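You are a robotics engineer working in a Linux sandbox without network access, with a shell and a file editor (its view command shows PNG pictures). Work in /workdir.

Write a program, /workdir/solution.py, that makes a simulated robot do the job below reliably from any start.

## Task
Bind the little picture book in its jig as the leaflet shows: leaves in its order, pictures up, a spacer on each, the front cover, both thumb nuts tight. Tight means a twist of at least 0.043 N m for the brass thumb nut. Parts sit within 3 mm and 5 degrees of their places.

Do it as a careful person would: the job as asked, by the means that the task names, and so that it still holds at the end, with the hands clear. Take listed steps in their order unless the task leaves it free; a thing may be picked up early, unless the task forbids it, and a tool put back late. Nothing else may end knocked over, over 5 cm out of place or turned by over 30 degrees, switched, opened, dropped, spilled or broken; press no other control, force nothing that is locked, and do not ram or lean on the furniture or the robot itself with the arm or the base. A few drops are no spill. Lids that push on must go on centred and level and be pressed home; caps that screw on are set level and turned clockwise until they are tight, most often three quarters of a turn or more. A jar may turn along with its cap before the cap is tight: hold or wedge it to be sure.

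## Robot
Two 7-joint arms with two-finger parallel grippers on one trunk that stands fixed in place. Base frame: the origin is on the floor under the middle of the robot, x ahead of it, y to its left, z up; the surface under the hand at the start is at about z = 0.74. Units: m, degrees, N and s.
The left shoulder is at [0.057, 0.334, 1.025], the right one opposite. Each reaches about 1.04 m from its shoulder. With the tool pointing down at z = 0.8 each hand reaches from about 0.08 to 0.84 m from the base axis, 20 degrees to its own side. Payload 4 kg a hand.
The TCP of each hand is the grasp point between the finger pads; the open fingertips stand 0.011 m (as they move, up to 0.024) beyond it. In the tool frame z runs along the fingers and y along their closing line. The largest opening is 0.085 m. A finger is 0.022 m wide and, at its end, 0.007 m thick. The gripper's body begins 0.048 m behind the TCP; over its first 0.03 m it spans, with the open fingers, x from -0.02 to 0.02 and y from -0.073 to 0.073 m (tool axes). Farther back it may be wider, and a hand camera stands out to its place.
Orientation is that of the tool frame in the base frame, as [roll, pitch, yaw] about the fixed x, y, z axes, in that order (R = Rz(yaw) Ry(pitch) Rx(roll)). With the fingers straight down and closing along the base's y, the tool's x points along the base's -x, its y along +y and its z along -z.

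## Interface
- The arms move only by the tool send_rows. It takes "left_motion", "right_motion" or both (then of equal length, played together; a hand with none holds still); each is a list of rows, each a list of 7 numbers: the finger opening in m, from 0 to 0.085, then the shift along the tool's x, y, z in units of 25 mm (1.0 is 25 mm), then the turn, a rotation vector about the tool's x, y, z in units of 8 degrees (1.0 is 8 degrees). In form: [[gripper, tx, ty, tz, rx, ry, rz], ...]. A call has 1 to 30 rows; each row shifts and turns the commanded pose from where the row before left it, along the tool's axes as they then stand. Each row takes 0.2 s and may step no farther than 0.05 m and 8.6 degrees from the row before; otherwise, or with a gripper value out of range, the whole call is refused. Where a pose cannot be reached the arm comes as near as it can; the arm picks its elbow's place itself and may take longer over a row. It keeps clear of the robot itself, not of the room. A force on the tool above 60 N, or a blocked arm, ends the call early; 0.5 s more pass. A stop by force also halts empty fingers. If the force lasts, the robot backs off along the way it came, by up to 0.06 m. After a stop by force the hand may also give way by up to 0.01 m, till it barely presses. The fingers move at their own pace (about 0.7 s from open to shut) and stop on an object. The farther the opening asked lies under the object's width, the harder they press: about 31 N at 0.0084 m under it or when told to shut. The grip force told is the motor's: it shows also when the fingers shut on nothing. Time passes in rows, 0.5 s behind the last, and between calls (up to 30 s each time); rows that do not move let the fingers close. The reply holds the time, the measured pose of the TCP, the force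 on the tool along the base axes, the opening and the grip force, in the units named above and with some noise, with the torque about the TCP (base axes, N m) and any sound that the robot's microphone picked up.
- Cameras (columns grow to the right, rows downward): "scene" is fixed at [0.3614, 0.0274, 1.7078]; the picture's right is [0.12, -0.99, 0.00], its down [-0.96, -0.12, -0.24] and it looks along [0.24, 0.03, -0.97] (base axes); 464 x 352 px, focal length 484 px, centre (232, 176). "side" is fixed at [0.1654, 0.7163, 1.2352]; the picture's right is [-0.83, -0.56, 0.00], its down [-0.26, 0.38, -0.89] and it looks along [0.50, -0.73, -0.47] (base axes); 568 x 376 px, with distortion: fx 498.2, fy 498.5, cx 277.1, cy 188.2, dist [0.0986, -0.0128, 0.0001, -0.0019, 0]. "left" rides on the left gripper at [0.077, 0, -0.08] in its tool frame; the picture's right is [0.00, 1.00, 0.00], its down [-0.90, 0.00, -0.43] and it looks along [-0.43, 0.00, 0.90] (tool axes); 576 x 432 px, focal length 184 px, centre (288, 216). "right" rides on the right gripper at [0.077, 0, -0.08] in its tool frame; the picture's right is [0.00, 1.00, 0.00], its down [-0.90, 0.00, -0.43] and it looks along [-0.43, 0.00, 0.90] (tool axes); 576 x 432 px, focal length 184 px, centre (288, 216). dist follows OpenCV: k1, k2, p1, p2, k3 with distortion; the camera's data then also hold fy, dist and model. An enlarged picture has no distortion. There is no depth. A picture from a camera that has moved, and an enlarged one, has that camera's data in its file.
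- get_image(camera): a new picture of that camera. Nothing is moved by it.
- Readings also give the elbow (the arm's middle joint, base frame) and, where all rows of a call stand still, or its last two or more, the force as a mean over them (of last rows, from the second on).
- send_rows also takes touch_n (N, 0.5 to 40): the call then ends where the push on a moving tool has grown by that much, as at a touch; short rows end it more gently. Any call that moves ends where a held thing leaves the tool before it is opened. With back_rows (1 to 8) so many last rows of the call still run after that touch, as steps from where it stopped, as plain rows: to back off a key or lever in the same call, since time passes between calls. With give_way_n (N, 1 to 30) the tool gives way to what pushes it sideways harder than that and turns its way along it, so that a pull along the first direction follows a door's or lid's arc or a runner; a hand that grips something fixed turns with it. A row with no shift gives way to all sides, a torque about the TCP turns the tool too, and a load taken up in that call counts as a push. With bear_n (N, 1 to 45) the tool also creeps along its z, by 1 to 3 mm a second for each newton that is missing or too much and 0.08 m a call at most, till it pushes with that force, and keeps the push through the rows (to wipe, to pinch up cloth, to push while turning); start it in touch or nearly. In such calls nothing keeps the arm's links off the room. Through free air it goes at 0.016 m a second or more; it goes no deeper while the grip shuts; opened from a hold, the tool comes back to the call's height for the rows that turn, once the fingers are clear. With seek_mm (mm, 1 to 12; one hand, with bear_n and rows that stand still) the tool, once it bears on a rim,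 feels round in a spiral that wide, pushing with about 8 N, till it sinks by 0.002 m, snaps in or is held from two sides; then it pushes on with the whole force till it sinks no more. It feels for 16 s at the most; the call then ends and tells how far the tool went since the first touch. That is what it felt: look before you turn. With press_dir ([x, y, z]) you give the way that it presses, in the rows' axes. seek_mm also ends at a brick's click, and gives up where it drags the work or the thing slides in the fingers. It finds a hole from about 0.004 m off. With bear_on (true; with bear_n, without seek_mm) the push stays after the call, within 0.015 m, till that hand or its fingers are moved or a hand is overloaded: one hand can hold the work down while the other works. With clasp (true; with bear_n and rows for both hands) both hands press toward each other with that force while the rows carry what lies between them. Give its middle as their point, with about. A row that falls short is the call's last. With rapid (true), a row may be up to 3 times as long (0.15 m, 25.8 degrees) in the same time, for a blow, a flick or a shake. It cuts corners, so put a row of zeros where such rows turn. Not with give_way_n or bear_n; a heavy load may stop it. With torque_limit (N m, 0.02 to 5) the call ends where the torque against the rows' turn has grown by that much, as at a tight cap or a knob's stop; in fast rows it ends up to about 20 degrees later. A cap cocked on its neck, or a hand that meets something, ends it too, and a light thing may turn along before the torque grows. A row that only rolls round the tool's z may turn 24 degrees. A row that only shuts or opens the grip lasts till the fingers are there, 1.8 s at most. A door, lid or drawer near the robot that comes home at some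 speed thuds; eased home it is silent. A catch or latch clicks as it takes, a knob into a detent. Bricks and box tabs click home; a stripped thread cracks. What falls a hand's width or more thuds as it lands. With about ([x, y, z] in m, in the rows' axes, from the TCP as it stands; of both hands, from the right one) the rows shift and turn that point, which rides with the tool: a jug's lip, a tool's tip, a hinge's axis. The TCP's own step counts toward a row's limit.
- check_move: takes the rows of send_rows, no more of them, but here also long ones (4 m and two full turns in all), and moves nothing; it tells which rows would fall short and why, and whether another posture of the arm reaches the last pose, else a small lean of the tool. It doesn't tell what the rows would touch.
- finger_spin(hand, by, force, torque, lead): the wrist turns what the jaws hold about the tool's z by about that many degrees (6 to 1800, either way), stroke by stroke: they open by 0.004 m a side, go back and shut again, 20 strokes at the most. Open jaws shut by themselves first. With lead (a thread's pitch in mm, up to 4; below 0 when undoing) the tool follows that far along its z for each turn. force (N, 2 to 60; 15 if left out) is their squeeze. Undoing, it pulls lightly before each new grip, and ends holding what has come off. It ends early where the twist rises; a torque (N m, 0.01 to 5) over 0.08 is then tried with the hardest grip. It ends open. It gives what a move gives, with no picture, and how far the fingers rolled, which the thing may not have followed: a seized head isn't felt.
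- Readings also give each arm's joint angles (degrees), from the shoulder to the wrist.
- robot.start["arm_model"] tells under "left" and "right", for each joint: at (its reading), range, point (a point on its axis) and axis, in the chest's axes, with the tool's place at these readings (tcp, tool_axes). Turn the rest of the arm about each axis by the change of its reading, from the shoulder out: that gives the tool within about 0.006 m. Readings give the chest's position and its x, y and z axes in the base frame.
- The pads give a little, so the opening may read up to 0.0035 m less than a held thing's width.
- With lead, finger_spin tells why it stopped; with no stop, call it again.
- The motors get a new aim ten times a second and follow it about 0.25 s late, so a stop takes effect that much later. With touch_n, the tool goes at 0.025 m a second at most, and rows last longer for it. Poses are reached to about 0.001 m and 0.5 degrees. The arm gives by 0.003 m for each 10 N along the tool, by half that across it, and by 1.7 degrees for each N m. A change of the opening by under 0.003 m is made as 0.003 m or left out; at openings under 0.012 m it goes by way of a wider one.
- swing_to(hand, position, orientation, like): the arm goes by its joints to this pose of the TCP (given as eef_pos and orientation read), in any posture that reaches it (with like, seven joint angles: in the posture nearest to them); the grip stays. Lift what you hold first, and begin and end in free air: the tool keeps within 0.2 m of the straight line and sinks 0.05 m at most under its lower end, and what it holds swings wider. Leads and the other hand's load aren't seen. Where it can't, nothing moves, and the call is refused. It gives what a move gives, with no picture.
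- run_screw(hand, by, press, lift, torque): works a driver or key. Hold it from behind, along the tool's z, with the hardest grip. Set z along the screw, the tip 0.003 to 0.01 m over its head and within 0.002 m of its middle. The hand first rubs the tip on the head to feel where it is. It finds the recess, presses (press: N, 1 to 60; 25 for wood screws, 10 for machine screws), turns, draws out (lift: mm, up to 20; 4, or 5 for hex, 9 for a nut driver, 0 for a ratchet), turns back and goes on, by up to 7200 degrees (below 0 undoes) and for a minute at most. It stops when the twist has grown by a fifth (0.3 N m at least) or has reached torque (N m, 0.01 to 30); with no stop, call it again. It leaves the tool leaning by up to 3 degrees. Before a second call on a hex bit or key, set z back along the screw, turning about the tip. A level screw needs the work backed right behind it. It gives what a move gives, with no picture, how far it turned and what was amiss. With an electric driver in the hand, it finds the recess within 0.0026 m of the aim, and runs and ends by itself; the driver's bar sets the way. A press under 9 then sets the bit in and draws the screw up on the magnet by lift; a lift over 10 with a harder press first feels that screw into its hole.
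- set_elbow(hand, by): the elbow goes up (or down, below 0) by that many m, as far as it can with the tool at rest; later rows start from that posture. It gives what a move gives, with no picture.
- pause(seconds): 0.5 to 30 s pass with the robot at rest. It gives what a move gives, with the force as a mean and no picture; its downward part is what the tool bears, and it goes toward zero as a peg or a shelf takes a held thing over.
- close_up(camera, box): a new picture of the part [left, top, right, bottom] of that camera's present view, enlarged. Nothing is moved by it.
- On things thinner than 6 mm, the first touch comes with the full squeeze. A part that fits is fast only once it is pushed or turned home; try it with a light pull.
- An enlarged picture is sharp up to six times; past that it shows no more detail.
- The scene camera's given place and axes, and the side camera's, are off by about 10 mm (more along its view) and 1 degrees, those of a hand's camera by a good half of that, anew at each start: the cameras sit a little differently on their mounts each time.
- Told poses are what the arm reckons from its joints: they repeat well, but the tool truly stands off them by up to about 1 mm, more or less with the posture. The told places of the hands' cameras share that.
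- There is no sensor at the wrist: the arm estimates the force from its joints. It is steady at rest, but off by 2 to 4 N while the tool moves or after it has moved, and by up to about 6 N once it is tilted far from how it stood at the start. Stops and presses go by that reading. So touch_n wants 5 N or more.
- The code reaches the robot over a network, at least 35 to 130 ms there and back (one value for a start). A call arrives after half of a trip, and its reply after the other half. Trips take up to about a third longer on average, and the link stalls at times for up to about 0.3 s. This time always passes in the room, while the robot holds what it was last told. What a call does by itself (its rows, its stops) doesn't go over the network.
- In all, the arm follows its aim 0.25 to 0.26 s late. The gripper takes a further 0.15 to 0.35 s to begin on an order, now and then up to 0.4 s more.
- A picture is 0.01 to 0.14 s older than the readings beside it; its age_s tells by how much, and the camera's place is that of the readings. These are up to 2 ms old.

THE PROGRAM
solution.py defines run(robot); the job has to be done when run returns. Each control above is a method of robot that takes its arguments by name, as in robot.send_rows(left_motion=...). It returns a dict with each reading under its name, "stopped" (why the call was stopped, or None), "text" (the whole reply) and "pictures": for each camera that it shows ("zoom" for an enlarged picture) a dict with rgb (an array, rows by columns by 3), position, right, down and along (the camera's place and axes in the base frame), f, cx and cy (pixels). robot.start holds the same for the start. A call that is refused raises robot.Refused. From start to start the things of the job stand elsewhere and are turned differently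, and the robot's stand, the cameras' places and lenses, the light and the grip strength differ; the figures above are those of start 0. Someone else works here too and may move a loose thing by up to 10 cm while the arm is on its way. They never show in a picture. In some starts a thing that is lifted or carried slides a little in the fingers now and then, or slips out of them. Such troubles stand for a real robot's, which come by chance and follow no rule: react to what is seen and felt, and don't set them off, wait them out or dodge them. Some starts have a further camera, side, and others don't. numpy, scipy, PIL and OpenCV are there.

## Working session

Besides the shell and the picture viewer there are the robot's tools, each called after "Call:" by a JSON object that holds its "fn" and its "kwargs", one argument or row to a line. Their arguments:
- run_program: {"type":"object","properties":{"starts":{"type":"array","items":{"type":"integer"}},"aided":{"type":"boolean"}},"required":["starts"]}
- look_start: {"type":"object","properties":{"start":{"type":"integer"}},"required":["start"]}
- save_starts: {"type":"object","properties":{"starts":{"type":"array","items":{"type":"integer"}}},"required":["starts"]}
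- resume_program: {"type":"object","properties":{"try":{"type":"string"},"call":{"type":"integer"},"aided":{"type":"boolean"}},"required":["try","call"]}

Start 0 reads:
time_s: 0.0
left_eef_pos: [0.5324, 0.332, 1.0008]
left_orientation: [-180.0, 0.1, -179.9]
left_ft_force: [0.0, 0.0, 0.0]
left_torque: [0.0, 0.0, 0.0]
left_grip_width: 0.0851
left_gripper_force: 0.0
left_joint angles: [-39.2, 46.6, -79.3, 82.2, 45.6, 87.6, 142.0]
left_elbow: [0.287, 0.529, 1.3179]
right_eef_pos: [0.5118, -0.1838, 1.0367]
right_orientation: [180.0, 0.1, -180.0]
right_ft_force: [0.0, 0.0, 0.0]
right_torque: [0.0, 0.0, 0.0]
right_grip_width: 0.0851
right_gripper_force: 0.1
right_joint angles: [-9.4, 30.0, -45.9, 77.4, 21.4, 81.3, 144.2]
right_elbow: [0.2631, -0.3711, 1.3909]
chest position: [0.0001, 0.0001, 1.0249]
chest axes: [[1.0, 0.0004, 0.0], [-0.0004, 1.0, 0.0], [0.0, 0.0, 1.0]]
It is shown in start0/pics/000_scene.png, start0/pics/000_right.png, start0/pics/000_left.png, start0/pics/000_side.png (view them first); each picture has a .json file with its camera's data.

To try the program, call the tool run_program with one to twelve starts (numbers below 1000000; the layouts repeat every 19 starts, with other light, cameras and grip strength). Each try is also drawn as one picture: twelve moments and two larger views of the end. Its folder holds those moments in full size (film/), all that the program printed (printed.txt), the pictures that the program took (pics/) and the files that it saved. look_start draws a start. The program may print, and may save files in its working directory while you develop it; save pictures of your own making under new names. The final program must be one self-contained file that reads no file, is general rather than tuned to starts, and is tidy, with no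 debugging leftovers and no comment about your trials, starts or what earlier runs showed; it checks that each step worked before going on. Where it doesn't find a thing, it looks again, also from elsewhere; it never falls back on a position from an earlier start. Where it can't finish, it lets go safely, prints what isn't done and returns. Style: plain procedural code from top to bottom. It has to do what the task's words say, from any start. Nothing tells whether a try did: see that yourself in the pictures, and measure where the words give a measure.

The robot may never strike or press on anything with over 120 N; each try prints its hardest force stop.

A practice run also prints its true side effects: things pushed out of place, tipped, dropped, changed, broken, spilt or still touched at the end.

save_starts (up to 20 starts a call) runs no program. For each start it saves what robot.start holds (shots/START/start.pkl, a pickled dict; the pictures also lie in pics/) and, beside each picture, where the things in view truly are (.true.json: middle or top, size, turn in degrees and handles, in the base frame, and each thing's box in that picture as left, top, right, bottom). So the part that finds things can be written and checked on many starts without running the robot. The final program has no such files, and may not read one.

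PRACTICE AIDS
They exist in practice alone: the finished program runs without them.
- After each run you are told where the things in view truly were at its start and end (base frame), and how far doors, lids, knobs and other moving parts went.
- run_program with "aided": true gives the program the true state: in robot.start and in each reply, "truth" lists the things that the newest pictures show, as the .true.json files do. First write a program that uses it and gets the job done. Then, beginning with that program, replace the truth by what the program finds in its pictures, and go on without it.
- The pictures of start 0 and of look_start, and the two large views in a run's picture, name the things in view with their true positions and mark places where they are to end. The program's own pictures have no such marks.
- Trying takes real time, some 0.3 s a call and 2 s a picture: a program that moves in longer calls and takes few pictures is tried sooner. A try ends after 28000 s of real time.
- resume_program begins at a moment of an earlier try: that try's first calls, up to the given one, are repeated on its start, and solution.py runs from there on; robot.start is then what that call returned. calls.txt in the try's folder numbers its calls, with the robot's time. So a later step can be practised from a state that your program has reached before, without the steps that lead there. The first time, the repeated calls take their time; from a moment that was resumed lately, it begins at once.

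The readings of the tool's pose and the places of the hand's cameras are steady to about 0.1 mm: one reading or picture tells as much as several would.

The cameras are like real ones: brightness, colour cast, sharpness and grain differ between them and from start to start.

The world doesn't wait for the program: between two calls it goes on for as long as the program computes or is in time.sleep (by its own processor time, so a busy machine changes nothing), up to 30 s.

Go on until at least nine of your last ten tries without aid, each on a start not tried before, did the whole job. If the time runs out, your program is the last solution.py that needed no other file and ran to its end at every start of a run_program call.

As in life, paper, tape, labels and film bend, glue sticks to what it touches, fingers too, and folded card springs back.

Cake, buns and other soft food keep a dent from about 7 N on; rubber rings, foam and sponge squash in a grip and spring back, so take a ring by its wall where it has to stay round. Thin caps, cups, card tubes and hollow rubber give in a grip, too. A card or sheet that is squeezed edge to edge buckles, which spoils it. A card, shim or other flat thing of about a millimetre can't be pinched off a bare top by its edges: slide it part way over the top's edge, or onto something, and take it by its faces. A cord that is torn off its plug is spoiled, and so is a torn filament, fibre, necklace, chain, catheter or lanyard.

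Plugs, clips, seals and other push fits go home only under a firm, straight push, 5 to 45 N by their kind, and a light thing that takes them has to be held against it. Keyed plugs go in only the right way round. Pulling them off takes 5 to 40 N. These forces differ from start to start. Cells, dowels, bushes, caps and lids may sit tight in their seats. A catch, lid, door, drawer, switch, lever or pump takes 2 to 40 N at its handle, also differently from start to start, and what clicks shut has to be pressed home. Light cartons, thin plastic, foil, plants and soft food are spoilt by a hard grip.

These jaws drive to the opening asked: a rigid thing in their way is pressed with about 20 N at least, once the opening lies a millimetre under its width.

```bash
cd /workdir; ls -laR . | head -50; for f in start0/pics/*.json; do echo $f; cat $f; echo; done; nproc; free -g; python3 -c "import cv2, scipy, numpy; print(cv2.__version__, scipy.__version__, numpy.__version__)"
```

```text
.:
total 16
drwxr-xr-x  4 agent agent 4096 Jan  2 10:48 .
drwxr-xr-x 22 root  root  4096 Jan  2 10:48 ..
drwxr-xr-x  2 agent agent 4096 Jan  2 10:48 pics
drwxr-xr-x  3 agent agent 4096 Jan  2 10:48 start0

./pics:
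total 8
drwxr-xr-x 2 agent agent 4096 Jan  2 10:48 .
drwxr-xr-x 4 agent agent 4096 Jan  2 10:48 ..

./start0:
total 12
drwxr-xr-x 3 agent agent 4096 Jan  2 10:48 .
drwxr-xr-x 4 agent agent 4096 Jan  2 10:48 ..
drwxr-xr-x 2 agent agent 4096 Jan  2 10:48 pics

./start0/pics:
total 1312
drwxr-xr-x 2 agent agent   4096 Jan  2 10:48 .
drwxr-xr-x 3 agent agent   4096 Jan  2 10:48 ..
-rw-r--r-- 1 agent agent    195 Jan  1  1970 000_left.json
-rw-r--r-- 1 agent agent 349803 Jan  1  1970 000_left.png
-rw-r--r-- 1 agent agent    197 Jan  1  1970 000_right.json
-rw-r--r-- 1 agent agent 334505 Jan  1  1970 000_right.png
-rw-r--r-- 1 agent agent    196 Jan  1  1970 000_scene.json
-rw-r--r-- 1 agent agent 269627 Jan  1  1970 000_scene.png
-rw-r--r-- 1 agent agent    276 Jan  1  1970 000_side.json
-rw-r--r-- 1 agent agent 357559 Jan  1  1970 000_side.png
start0/pics/000_left.json
{"position": [0.4555, 0.3317, 1.0798], "right": [-0.0022, 1.0, 0.0012], "down": [0.9021, 0.0015, 0.4316], "along": [0.4316, 0.0021, -0.9021], "f": 183.6, "cx": 288.0, "cy": 216.0, "age_s": 0.048}
start0/pics/000_right.json
{"position": [0.4352, -0.1852, 1.1147], "right": [-0.0005, 1.0, 0.0013], "down": [0.9021, -0.0001, 0.4315], "along": [0.4315, 0.0013, -0.9021], "f": 183.6, "cx": 288.0, "cy": 216.0, "age_s": 0.036}
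start0/pics/000_scene.json
{"position": [0.3614, 0.0274, 1.7078], "right": [0.1217, -0.9926, 0.0], "down": [-0.9628, -0.1181, -0.2433], "along": [0.2415, 0.0296, -0.97], "f": 483.6, "cx": 232.0, "cy": 176.0, "age_s": 0.034}
start0/pics/000_side.json
{"position": [0.1654, 0.7163, 1.2352], "right": [-0.8258, -0.5639, 0.0], "down": [-0.2622, 0.384, -0.8853], "along": [0.4993, -0.7311, -0.465], "f": 498.2, "cx": 277.1, "cy": 188.2, "fy": 498.5, "dist": [0.0986, -0.0128, 0.0001, -0.0019, 0], "model": "radial", "age_s": 0.046}
2
               total        used        free      shared  buff/cache   available
Mem:               3           0           3           0           0           3
Swap:              0           0           0
4.12.0 1.16.1 2.3.5
```

View /workdir/start0/pics/000_scene.png

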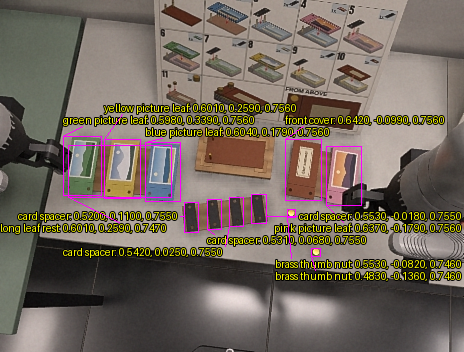

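View /workdir/start0/pics/000_right.png

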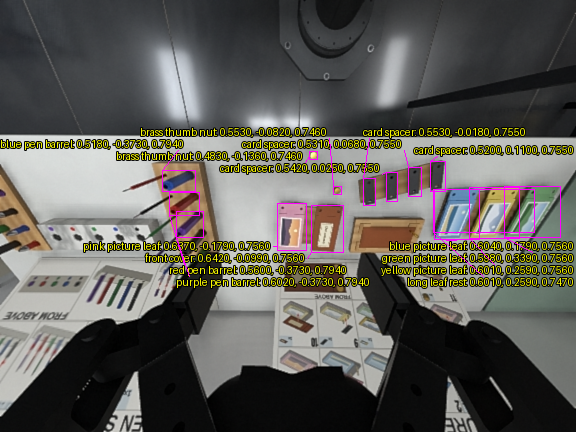

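View /workdir/start0/pics/000_left.png

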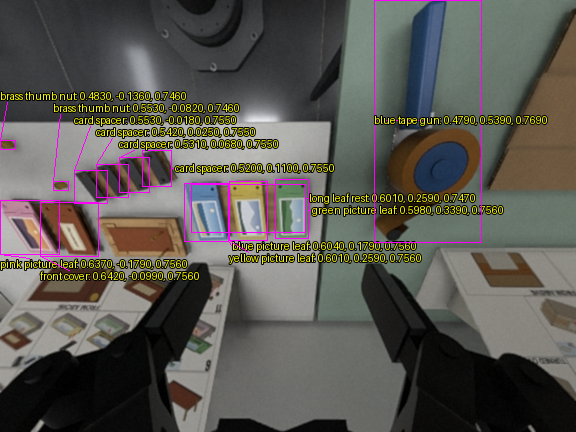

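View /workdir/start0/pics/000_side.png

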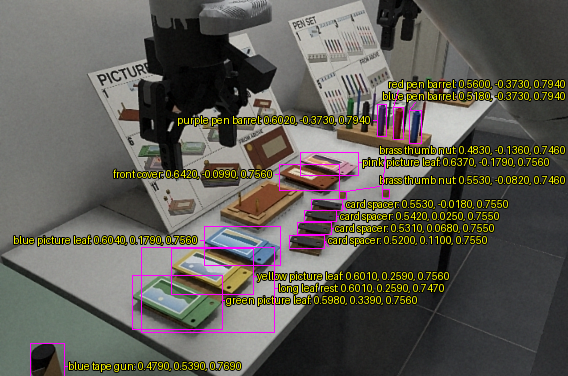

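Call:
{"fn": "save_starts", "kwargs": {
  "starts": [0,1,2,3,4,5,6,7,8,9,10,11,12,13,14,15,16,17,18]
}}

```text
shots/0: start.pkl, pics/000_scene.true.json, pics/000_right.true.json, pics/000_left.true.json, pics/000_side.true.json
shots/1: start.pkl, pics/000_scene.true.json, pics/000_right.true.json, pics/000_left.true.json, pics/000_side.true.json
shots/2: start.pkl, pics/000_scene.true.json, pics/000_right.true.json, pics/000_left.true.json, pics/000_side.true.json
shots/3: start.pkl, pics/000_scene.true.json, pics/000_right.true.json, pics/000_left.true.json, pics/000_side.true.json
shots/4: start.pkl, pics/000_scene.true.json, pics/000_right.true.json, pics/000_left.true.json, pics/000_side.true.json
shots/5: start.pkl, pics/000_scene.true.json, pics/000_right.true.json, pics/000_left.true.json, pics/000_side.true.json
shots/6: start.pkl, pics/000_scene.true.json, pics/000_right.true.json, pics/000_left.true.json, pics/000_side.true.json
shots/7: start.pkl, pics/000_scene.true.json, pics/000_right.true.json, pics/000_left.true.json, pics/000_side.true.json
shots/8: start.pkl, pics/000_scene.true.json, pics/000_right.true.json, pics/000_left.true.json, pics/000_side.true.json
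shots/9: start.pkl, pics/000_scene.true.json, pics/000_right.true.json, pics/000_left.true.json, pics/000_side.true.json
shots/10: start.pkl, pics/000_scene.true.json, pics/000_right.true.json, pics/000_left.true.json, pics/000_side.true.json
shots/11: start.pkl, pics/000_scene.true.json, pics/000_right.true.json, pics/000_left.true.json, pics/000_side.true.json
shots/12: start.pkl, pics/000_scene.true.json, pics/000_right.true.json, pics/000_left.true.json, pics/000_side.true.json
shots/13: start.pkl, pics/000_scene.true.json, pics/000_right.true.json, pics/000_left.true.json, pics/000_side.true.json
shots/14: start.pkl, pics/000_scene.true.json, pics/000_right.true.json, pics/000_left.true.json, pics/000_side.true.json
shots/15: start.pkl, pics/000_scene.true.json, pics/000_right.true.json, pics/000_left.true.json, pics/000_side.true.json
shots/16: start.pkl, pics/000_scene.true.json, pics/000_right.true.json, pics/000_left.true.json, pics/000_side.true.json
shots/17: start.pkl, pics/000_scene.true.json, pics/000_right.true.json, pics/000_left.true.json, pics/000_side.true.json
shots/18: start.pkl, pics/000_scene.true.json, pics/000_right.true.json, pics/000_left.true.json, pics/000_side.true.json
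```

```bash
cd /workdir; ls shots/0 shots/0/pics; cat shots/0/pics/000_scene.true.json; echo; python3 -c "
import pickle
s=pickle.load(open('shots/0/start.pkl','rb'))
for k,v in s.items():
    if k=='pictures':
        for c,p in v.items(): print(c,{kk:(vv if kk!='rgb' else vv.shape) for kk,vv in p.items()})
    else: print(k,':',v)
"
```

```text
shots/0:
pics
start.pkl

shots/0/pics:
000_left.json
000_left.png
000_left.true.json
000_right.json
000_right.png
000_right.true.json
000_scene.json
000_scene.png
000_scene.true.json
000_side.json
000_side.png
000_side.true.json
{"time_s": 0.0, "things": [{"name": "blue picture leaf", "centre": [0.604, 0.179, 0.756], "size": [0.116, 0.056, 0.005], "yaw": 2.0, "tilt": 0, "foot_top_z": [0.754, 0.758], "box": [145, 142, 180, 201]}, {"name": "card spacer", "centre": [0.52, 0.11, 0.755], "size": [0.021, 0.056, 0.002], "yaw": -76.0, "tilt": 0, "foot_top_z": [0.754, 0.756], "box": [184, 202, 198, 232]}, {"name": "pink picture leaf", "centre": [0.637, -0.179, 0.756], "size": [0.116, 0.056, 0.005], "yaw": -3.0, "tilt": 0, "foot_top_z": [0.754, 0.758], "box": [326, 146, 361, 205]}, {"name": "card spacer", "centre": [0.531, 0.068, 0.755], "size": [0.021, 0.056, 0.002], "yaw": -76.0, "tilt": 0, "foot_top_z": [0.754, 0.756], "box": [207, 199, 221, 229]}, {"name": "green picture leaf", "centre": [0.598, 0.339, 0.756], "size": [0.116, 0.056, 0.005], "yaw": 2.0, "tilt": 0, "foot_top_z": [0.754, 0.758], "box": [63, 136, 101, 195]}, {"name": "card spacer", "centre": [0.542, 0.025, 0.755], "size": [0.021, 0.056, 0.002], "yaw": -76.0, "tilt": 0, "foot_top_z": [0.754, 0.756], "box": [229, 197, 243, 226]}, {"name": "yellow picture leaf", "centre": [0.601, 0.259, 0.756], "size": [0.116, 0.056, 0.005], "yaw": 2.0, "tilt": 0, "foot_top_z": [0.754, 0.758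], "box": [104, 139, 140, 198]}, {"name": "card spacer", "centre": [0.553, -0.018, 0.755], "size": [0.021, 0.056, 0.002], "yaw": -76.0, "tilt": 0, "foot_top_z": [0.754, 0.756], "box": [251, 194, 266, 223]}, {"name": "front cover", "centre": [0.642, -0.099, 0.756], "size": [0.116, 0.056, 0.004], "yaw": -3.0, "tilt": 0, "foot_top_z": [0.754, 0.758], "box": [285, 139, 321, 200]}, {"name": "brass thumb nut", "centre": [0.553, -0.082, 0.746], "size": [0.014, 0.013, 0.012], "yaw": 14.0, "tilt": 0, "foot_top_z": [0.74, 0.752], "box": [287, 209, 295, 217]}, {"name": "brass thumb nut", "centre": [0.483, -0.136, 0.746], "size": [0.014, 0.013, 0.012], "yaw": 113.0, "tilt": 0, "foot_top_z": [0.74, 0.752], "box": [311, 248, 320, 256]}, {"name": "long leaf rest", "centre": [0.601, 0.259, 0.747], "size": [0.208, 0.096, 0.014], "yaw": -88.0, "tilt": 0, "foot_top_z": [0.74, 0.754], "box": [68, 145, 171, 197]}, {"name": "blue pen barrel", "centre": [0.518, -0.373, 0.794], "size": [0.016, 0.018, 0.098], "yaw": -90.0, "tilt": 0, "foot_top_z": [0.745, 0.843]}, {"name": "red pen barrel", "centre": [0.56, -0.373, 0.794], "size": [0.016, 0.018, 0.098], "yaw": -90.0, "tilt": 0, "foot_top_z": [0.745, 0.843]}, {"name": "blue tape gun", "centre": [0.479, 0.539, 0.769], "size": [0.307, 0.125, 0.058], "yaw": 10.0, "tilt": 0, "foot_top_z": [0.74, 0.798], "handles": [[0.39, 0.506, 0.769]]}, {"name": "purple pen barrel", "centre": [0.602, -0.373, 0.794], "size": [0.016, 0.018, 0.098], "yaw": -90.0, "tilt": 0, "foot_top_z": [0.745, 0.843]}]}
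stopped : None
text : time_s: 0.0
left_eef_pos: [0.5324, 0.332, 1.0008]
left_orientation: [-180.0, 0.1, -179.9]
left_ft_force: [0.0, 0.0, 0.0]
left_torque: [0.0, 0.0, 0.0]
left_grip_width: 0.0851
left_gripper_force: 0.0
left_joint angles: [-39.2, 46.6, -79.3, 82.2, 45.6, 87.6, 142.0]
left_elbow: [0.287, 0.529, 1.3179]
right_eef_pos: [0.5118, -0.1838, 1.0367]
right_orientation: [180.0, 0.1, -180.0]
right_ft_force: [0.0, 0.0, 0.0]
right_torque: [0.0, 0.0, 0.0]
right_grip_width: 0.0851
right_gripper_force: 0.1
right_joint angles: [-9.4, 30.0, -45.9, 77.4, 21.4, 81.3, 144.2]
right_elbow: [0.2631, -0.3711, 1.3909]
chest position: [0.0001, 0.0001, 1.0249]
chest axes: [[1.0, 0.0004, 0.0], [-0.0004, 1.0, 0.0], [0.0, 0.0, 1.0]]
time_s : 0.0
left_eef_pos : [0.5324, 0.332, 1.0008]
left_orientation : [-180.0, 0.1, -179.9]
left_ft_force : [0.0, 0.0, 0.0]
left_torque : [0.0, 0.0, 0.0]
left_grip_width : 0.0851
left_gripper_force : 0.0
left_joint angles : [-39.2, 46.6, -79.3, 82.2, 45.6, 87.6, 142.0]
left_elbow : [0.287, 0.529, 1.3179]
right_eef_pos : [0.5118, -0.1838, 1.0367]
right_orientation : [180.0, 0.1, -180.0]
right_ft_force : [0.0, 0.0, 0.0]
right_torque : [0.0, 0.0, 0.0]
right_grip_width : 0.0851
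right_gripper_force : 0.1
right_joint angles : [-9.4, 30.0, -45.9, 77.4, 21.4, 81.3, 144.2]
right_elbow : [0.2631, -0.3711, 1.3909]
chest position : [0.0001, 0.0001, 1.0249]
chest axes : [[1.0, 0.0004, 0.0], [-0.0004, 1.0, 0.0], [0.0, 0.0, 1.0]]
scene {'position': array([0.3614, 0.0274, 1.7078]), 'right': array([ 0.1217, -0.9926,  0.    ]), 'down': array([-0.9628, -0.1181, -0.2433]), 'along': array([ 0.2415,  0.0296, -0.97  ]), 'f': 483.6, 'cx': 232.0, 'cy': 176.0, 'age_s': 0.034, 'rgb': (352, 464, 3)}
right {'position': array([ 0.4352, -0.1852,  1.1147]), 'right': array([-5.0e-04,  1.0e+00,  1.3e-03]), 'down': array([ 9.021e-01, -1.000e-04,  4.315e-01]), 'along': array([ 0.4315,  0.0013, -0.9021]), 'f': 183.6, 'cx': 288.0, 'cy': 216.0, 'age_s': 0.036, 'rgb': (432, 576, 3)}
left {'position': array([0.4555, 0.3317, 1.0798]), 'right': array([-0.0022,  1.    ,  0.0012]), 'down': array([0.9021, 0.0015, 0.4316]), 'along': array([ 0.4316,  0.0021, -0.9021]), 'f': 183.6, 'cx': 288.0, 'cy': 216.0, 'age_s': 0.048, 'rgb': (432, 576, 3)}
side {'position': array([0.1654, 0.7163, 1.2352]), 'right': array([-0.8258, -0.5639,  0.    ]), 'down': array([-0.2622,  0.384 , -0.8853]), 'along': array([ 0.4993, -0.7311, -0.465 ]), 'f': 498.2, 'cx': 277.1, 'cy': 188.2, 'fy': 498.5, 'dist': array([ 0.0986, -0.0128,  0.0001, -0.0019,  0.    ]), 'model': 'radial', 'age_s': 0.046, 'rgb': (376, 568, 3)}
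arm_model : {'left': {'at': [-39.16, 46.6, -79.34, 82.22, 45.62, 87.64, 142.04], 'range': [[-175.0, 175.0], [-126.0, 126.0], [-175.0, 175.0], [2.0, 145.0], [-175.0, 175.0], [-117.0, 117.0], [-175.0, 175.0]], 'point': [[0.06, 0.33, -0.1284], [0.0566, 0.3342, 0.0], [0.1711, 0.4356, 0.1446], [0.287, 0.5285, 0.2937], [0.4488, 0.397, 0.2898], [0.5323, 0.3319, 0.2856], [0.5323, 0.3317, 0.1181]], 'axis': [[0.0, 0.0, -1.0], [-0.6315, 0.7754, 0.0], [0.5634, 0.4588, 0.6871], [0.4068, 0.5698, -0.714], [0.7888, -0.6134, -0.0402], [0.6139, 0.7894, 0.0002], [0.001, -0.0005, -1.0]], 'slides': [False, False, False, False, False, False, False], 'tcp': [0.5325, 0.3316, -0.0239], 'tool_axes': [[-1.0, -0.0016, -0.001], [-0.0016, 1.0, -0.0005], [0.001, -0.0005, -1.0]]}, 'right': {'at': [-9.37, 30.03, -45.88, 77.4, 21.36, 81.27, 144.22], 'range': [[-175.0, 175.0], [-126.0, 126.0], [-175.0, 175.0], [2.0, 145.0], [-175.0, 175.0], [-117.0, 117.0], [-175.0, 175.0]], 'point': [[0.06, -0.33, -0.1284], [0.0591, -0.3353, 0.0], [0.162, -0.3587, 0.1821], [0.2626, -0.3709, 0.3666], [0.4266, -0.2454, 0.3374], [0.5115, -0.1841, 0.3214], [0.5116, -0.184, 0.1539]], 'axis': [[0.0, 0.0, 1.0], [0.1629, 0.9866, 0.0], [-0.4937, 0.0815, -0.8658], [-0.4999, 0.788, 0.3593], [-0.8022, -0.5777, 0.151], [-0.5845, 0.8114, -0.0008], [-0.001, 0.0002, 1.0]], 'slides': [False, False, False, False, False, False, False], 'tcp': [0.5117, -0.184, 0.0119], 'tool_axes': [[-1.0, 0.0003, -0.001], [0.0003, 1.0, -0.0002], [0.001, -0.0002, -1.0]]}}
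```

```bash
cd /workdir; mkdir -p v; python3 -c "
import pickle,numpy as np,cv2
ims=[]
for i in range(19):
    s=pickle.load(open(f'shots/{i}/start.pkl','rb'))
    im=s['pictures']['scene']['rgb'].copy()
    print(i,im.shape,list(s['pictures']),s['pictures']['scene']['position'],s['pictures']['scene']['f'],s['left_eef_pos'],s['right_eef_pos'])
    im=cv2.resize(im,(464,352))
    cv2.putText(im,str(i),(5,25),0,1,(255,255,0),2)
    ims.append(im)
ims.append(ims[0]*0)
for k in range(2):
    g=ims[k*12:k*12+12]
    g+= [ims[-1]]*(12-len(g))
    cv2.imwrite(f'v/scenes{k}.png',np.vstack([np.hstack(g[r*4:r*4+4]) for r in range(3)])[:,:,::-1])
"
```

```text
0 (352, 464, 3) ['scene', 'right', 'left', 'side'] [0.3614 0.0274 1.7078] 483.6 [0.5324, 0.332, 1.0008] [0.5118, -0.1838, 1.0367]
1 (352, 464, 3) ['scene', 'right', 'left', 'side'] [0.2483 0.0977 1.6954] 483.6 [0.5247, 0.3428, 1.0179] [0.3732, -0.0449, 1.0845]
2 (352, 464, 3) ['scene', 'right', 'left', 'side'] [ 0.3523 -0.0434  1.6989] 483.6 [0.5089, 0.1897, 1.0509] [0.4891, -0.2384, 1.0108]
3 (352, 464, 3) ['scene', 'right', 'left', 'side'] [ 0.7643 -0.0312  1.7412] 483.6 [0.4361, 0.1455, 1.0481] [0.4633, -0.2852, 1.0275]
4 (352, 464, 3) ['scene', 'right', 'left', 'side'] [ 0.3244 -0.123   1.7268] 483.6 [0.4489, 0.1007, 1.0615] [0.4555, -0.2965, 1.0767]
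5 (352, 464, 3) ['scene', 'right', 'left', 'side'] [0.2415 0.0107 1.719 ] 483.6 [0.5016, 0.2107, 1.0567] [0.4188, -0.1896, 1.0786]
6 (352, 464, 3) ['scene', 'right', 'left', 'side'] [0.6381 0.1082 1.7232] 414.1 [0.4938, 0.2271, 0.9968] [0.5284, -0.1274, 1.0127]
7 (352, 464, 3) ['scene', 'right', 'left', 'side'] [0.6308 0.025  1.7463] 400.9 [0.4275, 0.1693, 1.072] [0.4961, -0.222, 1.0121]
8 (352, 464, 3) ['scene', 'right', 'left', 'side'] [0.6695 0.0268 1.7338] 483.6 [0.5156, 0.1708, 1.03] [0.511, -0.1851, 1.0008]
9 (352, 464, 3) ['scene', 'right', 'left', 'side'] [ 0.7109 -0.0055  1.7263] 483.6 [0.4115, 0.2054, 1.0892] [0.4959, -0.2222, 1.0116]
10 (352, 464, 3) ['scene', 'right', 'left', 'side'] [0.7874 0.0219 1.7114] 483.6 [0.5253, 0.1389, 1.0178] [0.5009, -0.2103, 0.9968]
11 (352, 464, 3) ['scene', 'right', 'left', 'side'] [0.3612 0.0753 1.7157] 483.6 [0.4101, 0.2074, 1.0854] [0.5097, -0.1882, 0.9958]
12 (352, 464, 3) ['scene', 'right', 'left', 'side'] [ 0.7822 -0.0737  1.7052] 483.6 [0.4481, 0.105, 1.053] [0.4957, -0.223, 1.0061]
13 (352, 464, 3) ['scene', 'right', 'left', 'side'] [0.1723 0.0955 1.6691] 483.6 [0.4729, 0.2672, 1.0437] [0.5337, -0.1031, 1.0065]
14 (352, 464, 3) ['scene', 'right', 'left', 'side'] [ 0.2437 -0.0588  1.7148] 483.6 [0.4131, 0.2017, 1.0772] [0.514, -0.1778, 1.0426]
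15 (352, 464, 3) ['scene', 'right', 'left', 'side'] [ 0.3426 -0.1379  1.6913] 483.6 [0.5104, 0.1848, 0.9938] [0.4797, -0.2558, 1.0016]
16 (352, 464, 3) ['scene', 'right', 'left', 'side'] [ 0.758  -0.0528  1.6982] 483.6 [0.4249, 0.1755, 1.0849] [0.4331, -0.1547, 1.0532]
17 (352, 464, 3) ['scene', 'right', 'left', 'side'] [ 0.743  -0.0321  1.6963] 483.6 [0.4275, 0.168, 1.0811] [0.4386, -0.1386, 1.0717]
18 (352, 464, 3) ['scene', 'right', 'left', 'side'] [0.2084 0.1795 1.67  ] 482.4 [0.4636, 0.283, 1.0946] [0.4482, -0.1028, 1.093]
```

View /workdir/v/scenes0.png

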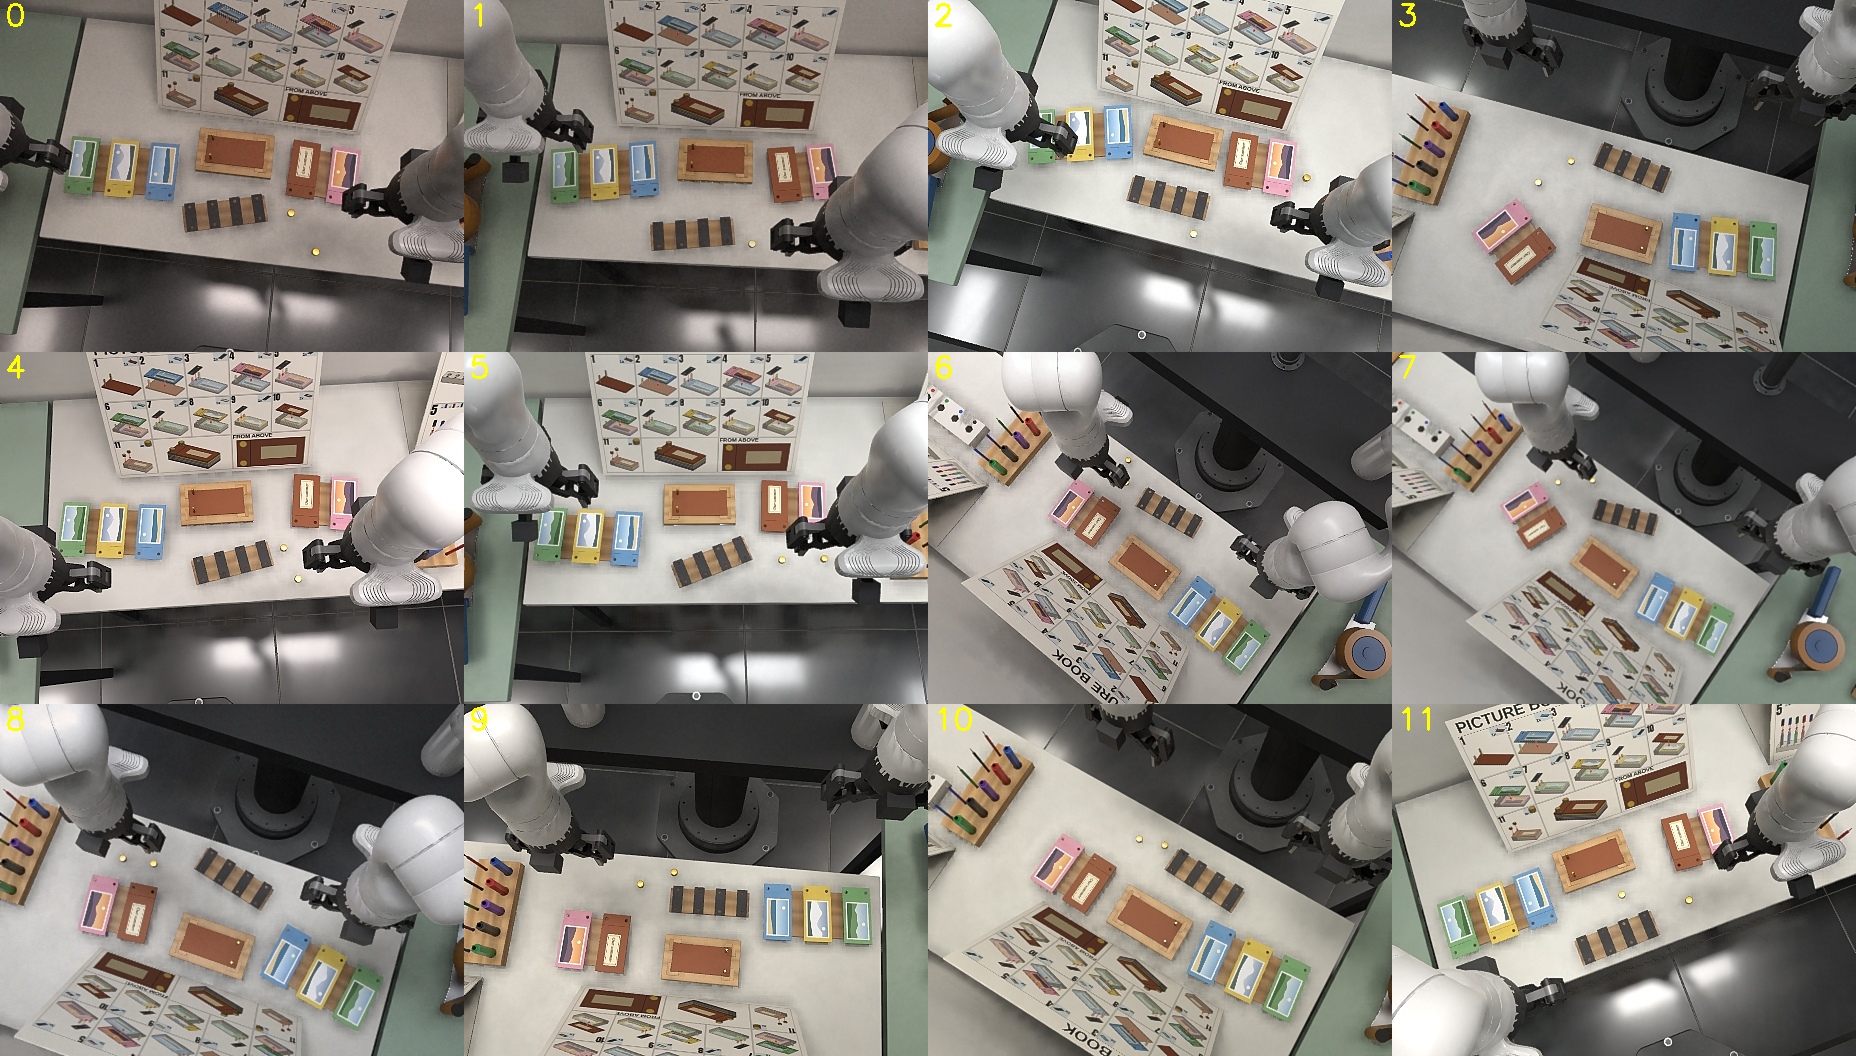

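View /workdir/v/scenes1.png

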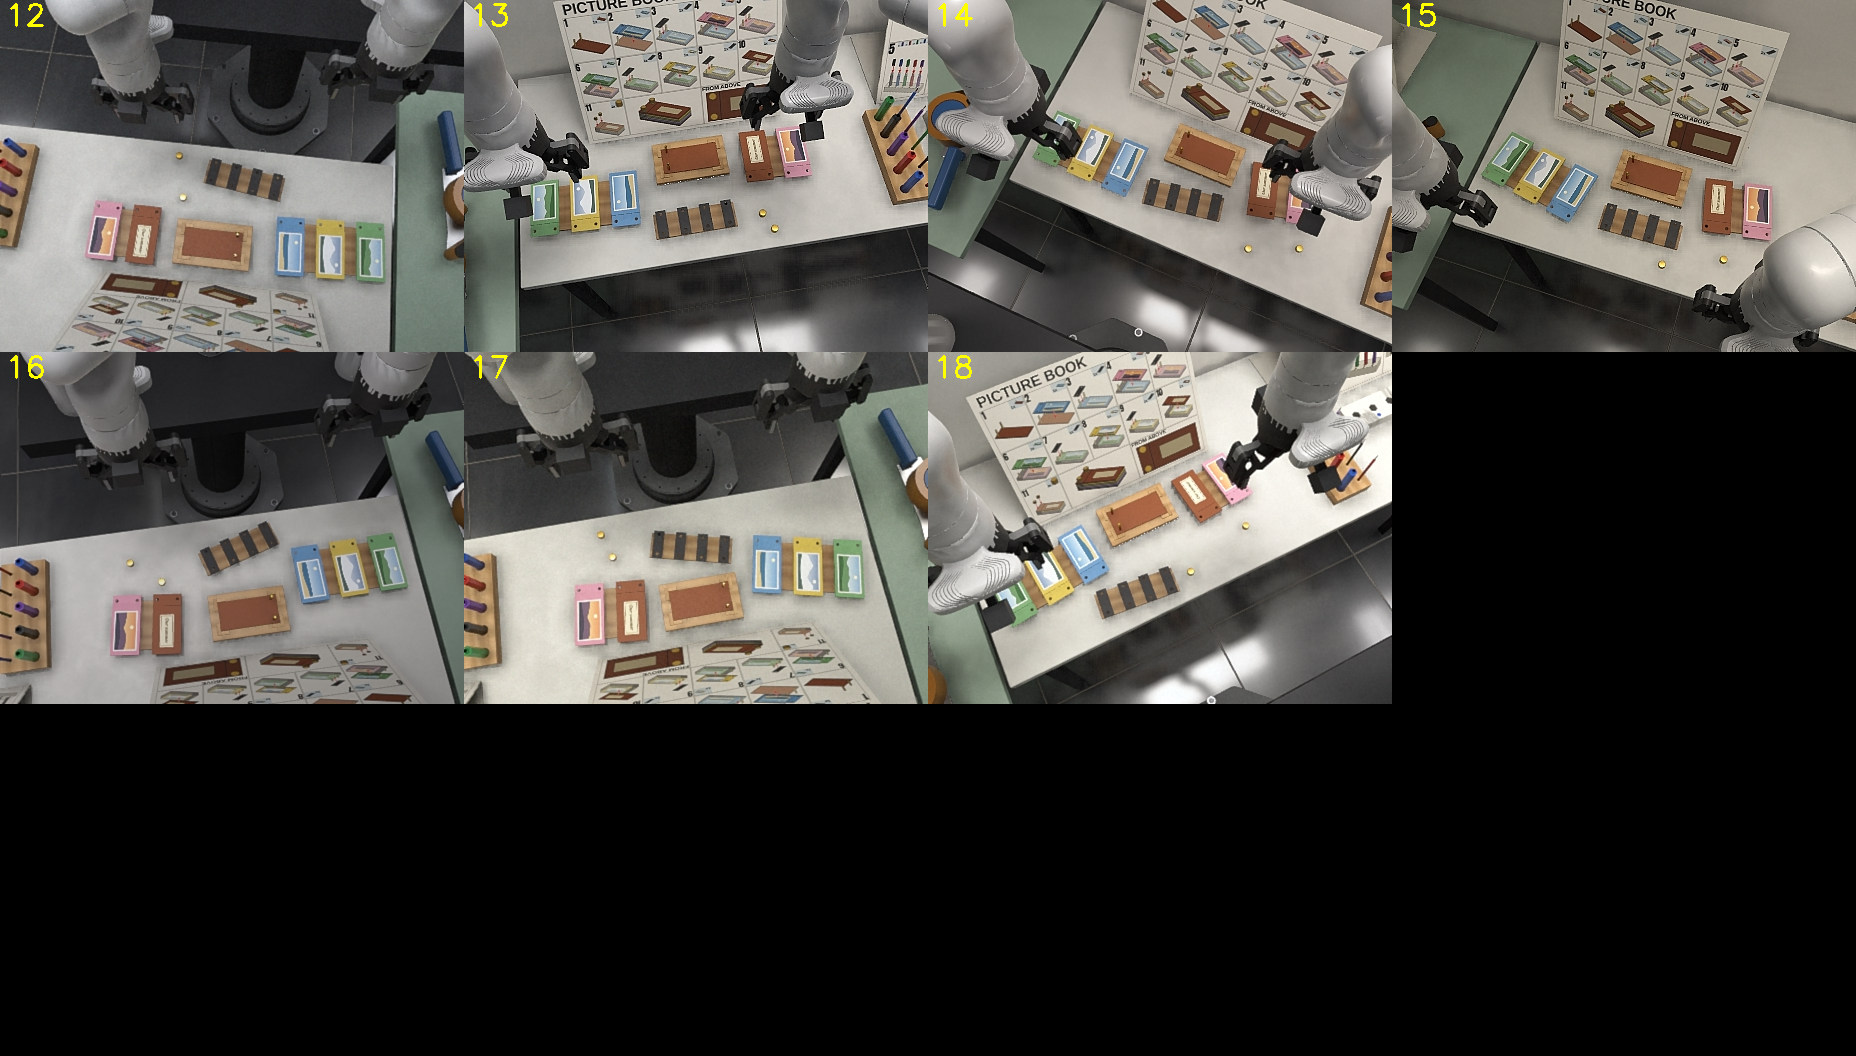

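```bash
cd /workdir; python3 -c "
import json
for i in range(19):
    t=json.load(open(f'shots/{i}/pics/000_scene.true.json'))['things']
    print('---',i)
    o=[];ot=[]
    for x in sorted(t,key=lambda x:x['name']):
        n=x['name']
        if any(k in n for k in ['leaf','spacer','cover','nut','jig']):
            o.append('%s(%d,%d,%d|%d)%s'%(n.replace(' picture leaf','').replace('card spacer','sp').replace('brass thumb ',''),x['centre'][0]*1e3,x['centre'][1]*1e3,x['centre'][2]*1e3,x['yaw'], x['size'] if 'rest' in n or 'jig' in n or i<2 and 'front' in n else ''))
        else: ot.append(n)
    print(' '.join(o)); 
"
```

```text
--- 0
blue(604,179,756|2) nut(553,-82,746|14) nut(483,-136,746|113) sp(520,110,755|-76) sp(531,68,755|-76) sp(542,25,755|-76) sp(553,-18,755|-76) front cover(642,-99,756|-3)[0.116, 0.056, 0.004] green(598,339,756|2) long leaf rest(601,259,747|-88)[0.208, 0.096, 0.014] pink(637,-179,756|-3) yellow(601,259,756|2)
--- 1
back cover(610,90,775|-90) binding jig(610,90,751|-90)[0.152, 0.09, 0.021] blue(585,235,756|8) nut(442,13,746|-157) nut(442,-117,746|93) sp(448,195,755|-83) sp(453,152,755|-83) sp(459,108,755|-83) sp(464,64,755|-83) front cover(586,-50,756|7)[0.116, 0.056, 0.004] green(564,394,756|8) long leaf rest(574,315,747|-82)[0.208, 0.096, 0.014] pink(596,-129,756|7) spacer rest(456,130,747|-83)[0.164, 0.052, 0.014] yellow(574,315,756|8)
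--- 2
blue(648,128,756|18) nut(480,-73,746|-90) nut(649,-271,746|79) sp(539,58,755|-90) sp(539,14,755|-90) sp(539,-30,755|-90) sp(538,-74,755|-90) front cover(650,-133,756|4) green(599,280,756|18) pink(655,-213,756|4) short leaf rest(653,-173,747|-86)[0.128, 0.096, 0.014] yellow(623,204,756|18)
--- 3
blue(641,69,756|9) nut(603,-260,746|69) nut(539,-206,746|82) sp(525,-11,755|-97) sp(520,-55,755|-97) sp(515,-98,755|-97) sp(510,-142,755|-97) front cover(756,-236,756|-34) green(615,227,756|9) pink(711,-302,756|-34) yellow(628,148,756|9)
--- 4
blue(605,30,756|-5) nut(556,-244,746|89) nut(489,-267,746|109) sp(518,-71,755|-79) sp(527,-114,755|-79) sp(535,-157,755|-79) sp(543,-200,755|-79) front cover(653,-299,756|-8) green(620,189,756|-5) long leaf rest(613,109,747|-95)[0.208, 0.096, 0.014] pink(642,-378,756|-8) short leaf rest(647,-339,747|-98)[0.128, 0.096, 0.014] spacer rest(531,-136,747|-79)[0.164, 0.052, 0.014] yellow(613,109,756|-5)
--- 5
blue(534,142,756|-4) nut(488,-180,746|87) nut(490,-268,746|-156) sp(460,27,755|-69) sp(476,-14,755|-69) sp(493,-55,755|-69) sp(509,-96,755|-69) front cover(605,-170,756|-3) green(545,302,756|-4) long leaf rest(539,222,747|-94)[0.208, 0.096, 0.014] pink(600,-249,756|-3) short leaf rest(602,-210,747|-93)[0.128, 0.096, 0.014] spacer rest(485,-34,747|-69)[0.164, 0.052, 0.014] yellow(539,222,756|-4)
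--- 6
back cover(610,40,775|-90) binding jig(610,40,751|-90)[0.152, 0.09, 0.021] blue(609,179,756|-2) nut(473,-124,746|81) nut(424,-155,746|84) sp(461,72,755|-83) sp(466,29,755|-83) sp(472,-15,755|-83) sp(478,-59,755|-83) front cover(593,-117,756|3) green(614,339,756|-2) long leaf rest(611,259,747|-92)[0.208, 0.096, 0.014] pink(596,-197,756|3) short leaf rest(594,-157,747|-87)[0.128, 0.096, 0.014] spacer rest(469,7,747|-83)[0.164, 0.052, 0.014] yellow(611,259,756|-2)
--- 7
back cover(610,-60,775|-90) binding jig(610,-60,751|-90)[0.152, 0.09, 0.021] blue(598,86,756|8) nut(449,-218,746|83) nut(505,-288,746|84) sp(455,-30,755|-70) sp(470,-71,755|-70) sp(485,-113,755|-70) sp(500,-154,755|-70) front cover(625,-247,756|-20) green(575,244,756|8) pink(598,-322,756|-20) short leaf rest(611,-284,747|-110)[0.128, 0.096, 0.014] spacer rest(477,-92,747|-70)[0.164, 0.052, 0.014] yellow(586,165,756|8)
--- 8
back cover(610,-10,775|-90) blue(582,135,756|-11) nut(490,-180,746|89) nut(500,-244,746|118) sp(482,51,755|-104) sp(471,8,755|-104) sp(461,-35,755|-104) sp(450,-78,755|-104) front cover(596,-173,756|7) green(612,292,756|-11) long leaf rest(597,213,747|-101)[0.208, 0.096, 0.014] pink(606,-253,756|7) short leaf rest(601,-213,747|-83)[0.128, 0.096, 0.014] spacer rest(466,-14,747|-104)[0.164, 0.052, 0.014] yellow(597,213,756|-11)
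--- 9
blue(499,136,756|3) nut(465,-150,746|108) nut(433,-83,746|139) sp(488,62,755|-89) sp(489,18,755|-89) sp(490,-26,755|-89) sp(491,-70,755|-89) front cover(593,-188,756|0) green(492,296,756|3) pink(593,-268,756|0) short leaf rest(593,-228,747|-90)[0.128, 0.096, 0.014] yellow(495,216,756|3)
--- 10
blue(700,75,756|5) nut(556,-116,746|-55) nut(572,-169,746|90) sp(583,58,755|-93) sp(580,14,755|-93) sp(578,-30,755|-93) sp(575,-74,755|-93) front cover(705,-206,756|-2) green(686,235,756|5) long leaf rest(693,155,747|-85)[0.208, 0.096, 0.014] pink(702,-286,756|-2) short leaf rest(704,-246,747|-92)[0.128, 0.096, 0.014] spacer rest(579,-8,747|-93)[0.164, 0.052, 0.014] yellow(693,155,756|5)
--- 11
blue(627,176,756|1) nut(574,10,746|115) nut(516,-113,746|90) sp(494,114,755|-88) sp(495,70,755|-88) sp(497,26,755|-88) sp(498,-18,755|-88) front cover(634,-144,756|-5) green(625,336,756|1) pink(627,-223,756|-5) short leaf rest(631,-184,747|-95)[0.128, 0.096, 0.014] yellow(626,256,756|1)
--- 12
back cover(660,-110,775|-90) binding jig(660,-110,751|-90)[0.152, 0.09, 0.021] blue(646,43,756|2) nut(570,-183,746|96) nut(481,-203,746|-125) sp(528,5,755|-98) sp(522,-39,755|-98) sp(516,-83,755|-98) sp(510,-126,755|-98) front cover(655,-250,756|0) green(640,203,756|2) long leaf rest(643,123,747|-88)[0.208, 0.096, 0.014] pink(655,-330,756|0) short leaf rest(655,-290,747|-90)[0.128, 0.096, 0.014] spacer rest(519,-61,747|-98)[0.164, 0.052, 0.014] yellow(643,123,756|2)
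--- 13
back cover(610,40,775|-90) binding jig(610,40,751|-90)[0.152, 0.09, 0.021] blue(544,184,756|-2) nut(471,-85,746|101) nut(435,-102,746|-16) sp(478,117,755|-89) sp(479,73,755|-89) sp(479,29,755|-89) sp(480,-15,755|-89) front cover(595,-97,756|-2) green(550,344,756|-2) long leaf rest(547,264,747|-92)[0.208, 0.096, 0.014] pink(592,-177,756|-2) short leaf rest(593,-137,747|-92)[0.128, 0.096, 0.014] spacer rest(479,51,747|-89)[0.164, 0.052, 0.014] yellow(547,264,756|-2)
--- 14
back cover(610,-10,775|-90) binding jig(610,-10,751|-90)[0.152, 0.09, 0.021] blue(517,133,756|0) nut(460,-163,746|86) nut(501,-257,746|-15) sp(491,60,755|-81) sp(498,16,755|-81) sp(505,-27,755|-81) sp(512,-70,755|-81) front cover(585,-150,756|13) green(518,293,756|0) long leaf rest(517,213,747|-90)[0.208, 0.096, 0.014] pink(603,-228,756|13) short leaf rest(594,-189,747|-77)[0.128, 0.096, 0.014] spacer rest(501,-5,747|-81)[0.164, 0.052, 0.014] yellow(517,213,756|0)
--- 15
blue(678,86,756|-11) nut(592,-130,746|-169) nut(638,-241,746|115) sp(651,-2,755|-88) sp(653,-46,755|-88) sp(654,-90,755|-88) sp(656,-134,755|-88) front cover(740,-204,756|10) green(710,243,756|-11) long leaf rest(694,164,747|-101)[0.208, 0.096, 0.014] pink(754,-283,756|10) yellow(694,164,756|-11)
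--- 16
back cover(610,-10,775|-90) blue(548,125,756|1) nut(522,-174,746|75) nut(473,-234,746|110) sp(455,55,755|-73) sp(467,12,755|-73) sp(480,-30,755|-73) sp(493,-72,755|-73) front cover(608,-171,756|-7) green(546,285,756|1) long leaf rest(547,205,747|-89)[0.208, 0.096, 0.014] pink(599,-250,756|-7) short leaf rest(603,-210,747|-97)[0.128, 0.096, 0.014] spacer rest(474,-9,747|-73)[0.164, 0.052, 0.014] yellow(547,205,756|1)
--- 17
back cover(610,-10,775|-90) binding jig(610,-10,751|-90)[0.152, 0.09, 0.021] blue(560,132,756|-13) nut(492,-168,746|-136) nut(441,-186,746|-136) sp(515,54,755|-104) sp(505,12,755|-104) sp(494,-31,755|-104) sp(483,-74,755|-104) front cover(604,-145,756|-5) green(597,287,756|-13) long leaf rest(578,209,747|-103)[0.208, 0.096, 0.014] pink(597,-224,756|-5) short leaf rest(600,-184,747|-95)[0.128, 0.096, 0.014] spacer rest(499,-10,747|-104)[0.164, 0.052, 0.014] yellow(578,209,756|-13)
--- 18
back cover(610,40,775|-90) blue(578,176,756|6) nut(449,-4,746|71) nut(488,-155,746|65) sp(465,177,755|-96) sp(461,133,755|-96) sp(456,90,755|-96) sp(452,46,755|-96) front cover(593,-92,756|6) green(560,335,756|6) long leaf rest(569,255,747|-84)[0.208, 0.096, 0.014] pink(600,-172,756|6) short leaf rest(596,-132,747|-84)[0.128, 0.096, 0.014] spacer rest(459,112,747|-96)[0.164, 0.052, 0.014] yellow(569,255,756|6)
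```

```bash
cd /workdir; cat > solution.py <<'EOF'
import numpy as np, time
def run(robot):
    for cam,box in [("scene",[150,0,400,140]),("scene",[150,0,280,100]),("scene",[260,0,390,100]),("scene",[155,60,275,140]),("scene",[260,60,380,140]),
      ("scene",[195,125,275,185]),("scene",[180,180,275,245]),("scene",[100,135,190,205]),("scene",[280,135,370,225]),
      ("side",[215,160,310,230]),("side",[280,175,400,260]),("side",[125,220,290,340]),("right",[270,250,470,400])]:
        t=time.time()
        r=robot.close_up(camera=cam,box=box)
        print(cam,box,time.time()-t,{k:{kk:(vv if kk!='rgb' else vv.shape) for kk,vv in v.items()} for k,v in r['pictures'].items()})
    print(r.keys()); print(r['text'])
    r=robot.get_image(camera="left"); print(r.keys()); print(r['text'])
    print(dir(robot))
EOF
```

```text
(no output)
```

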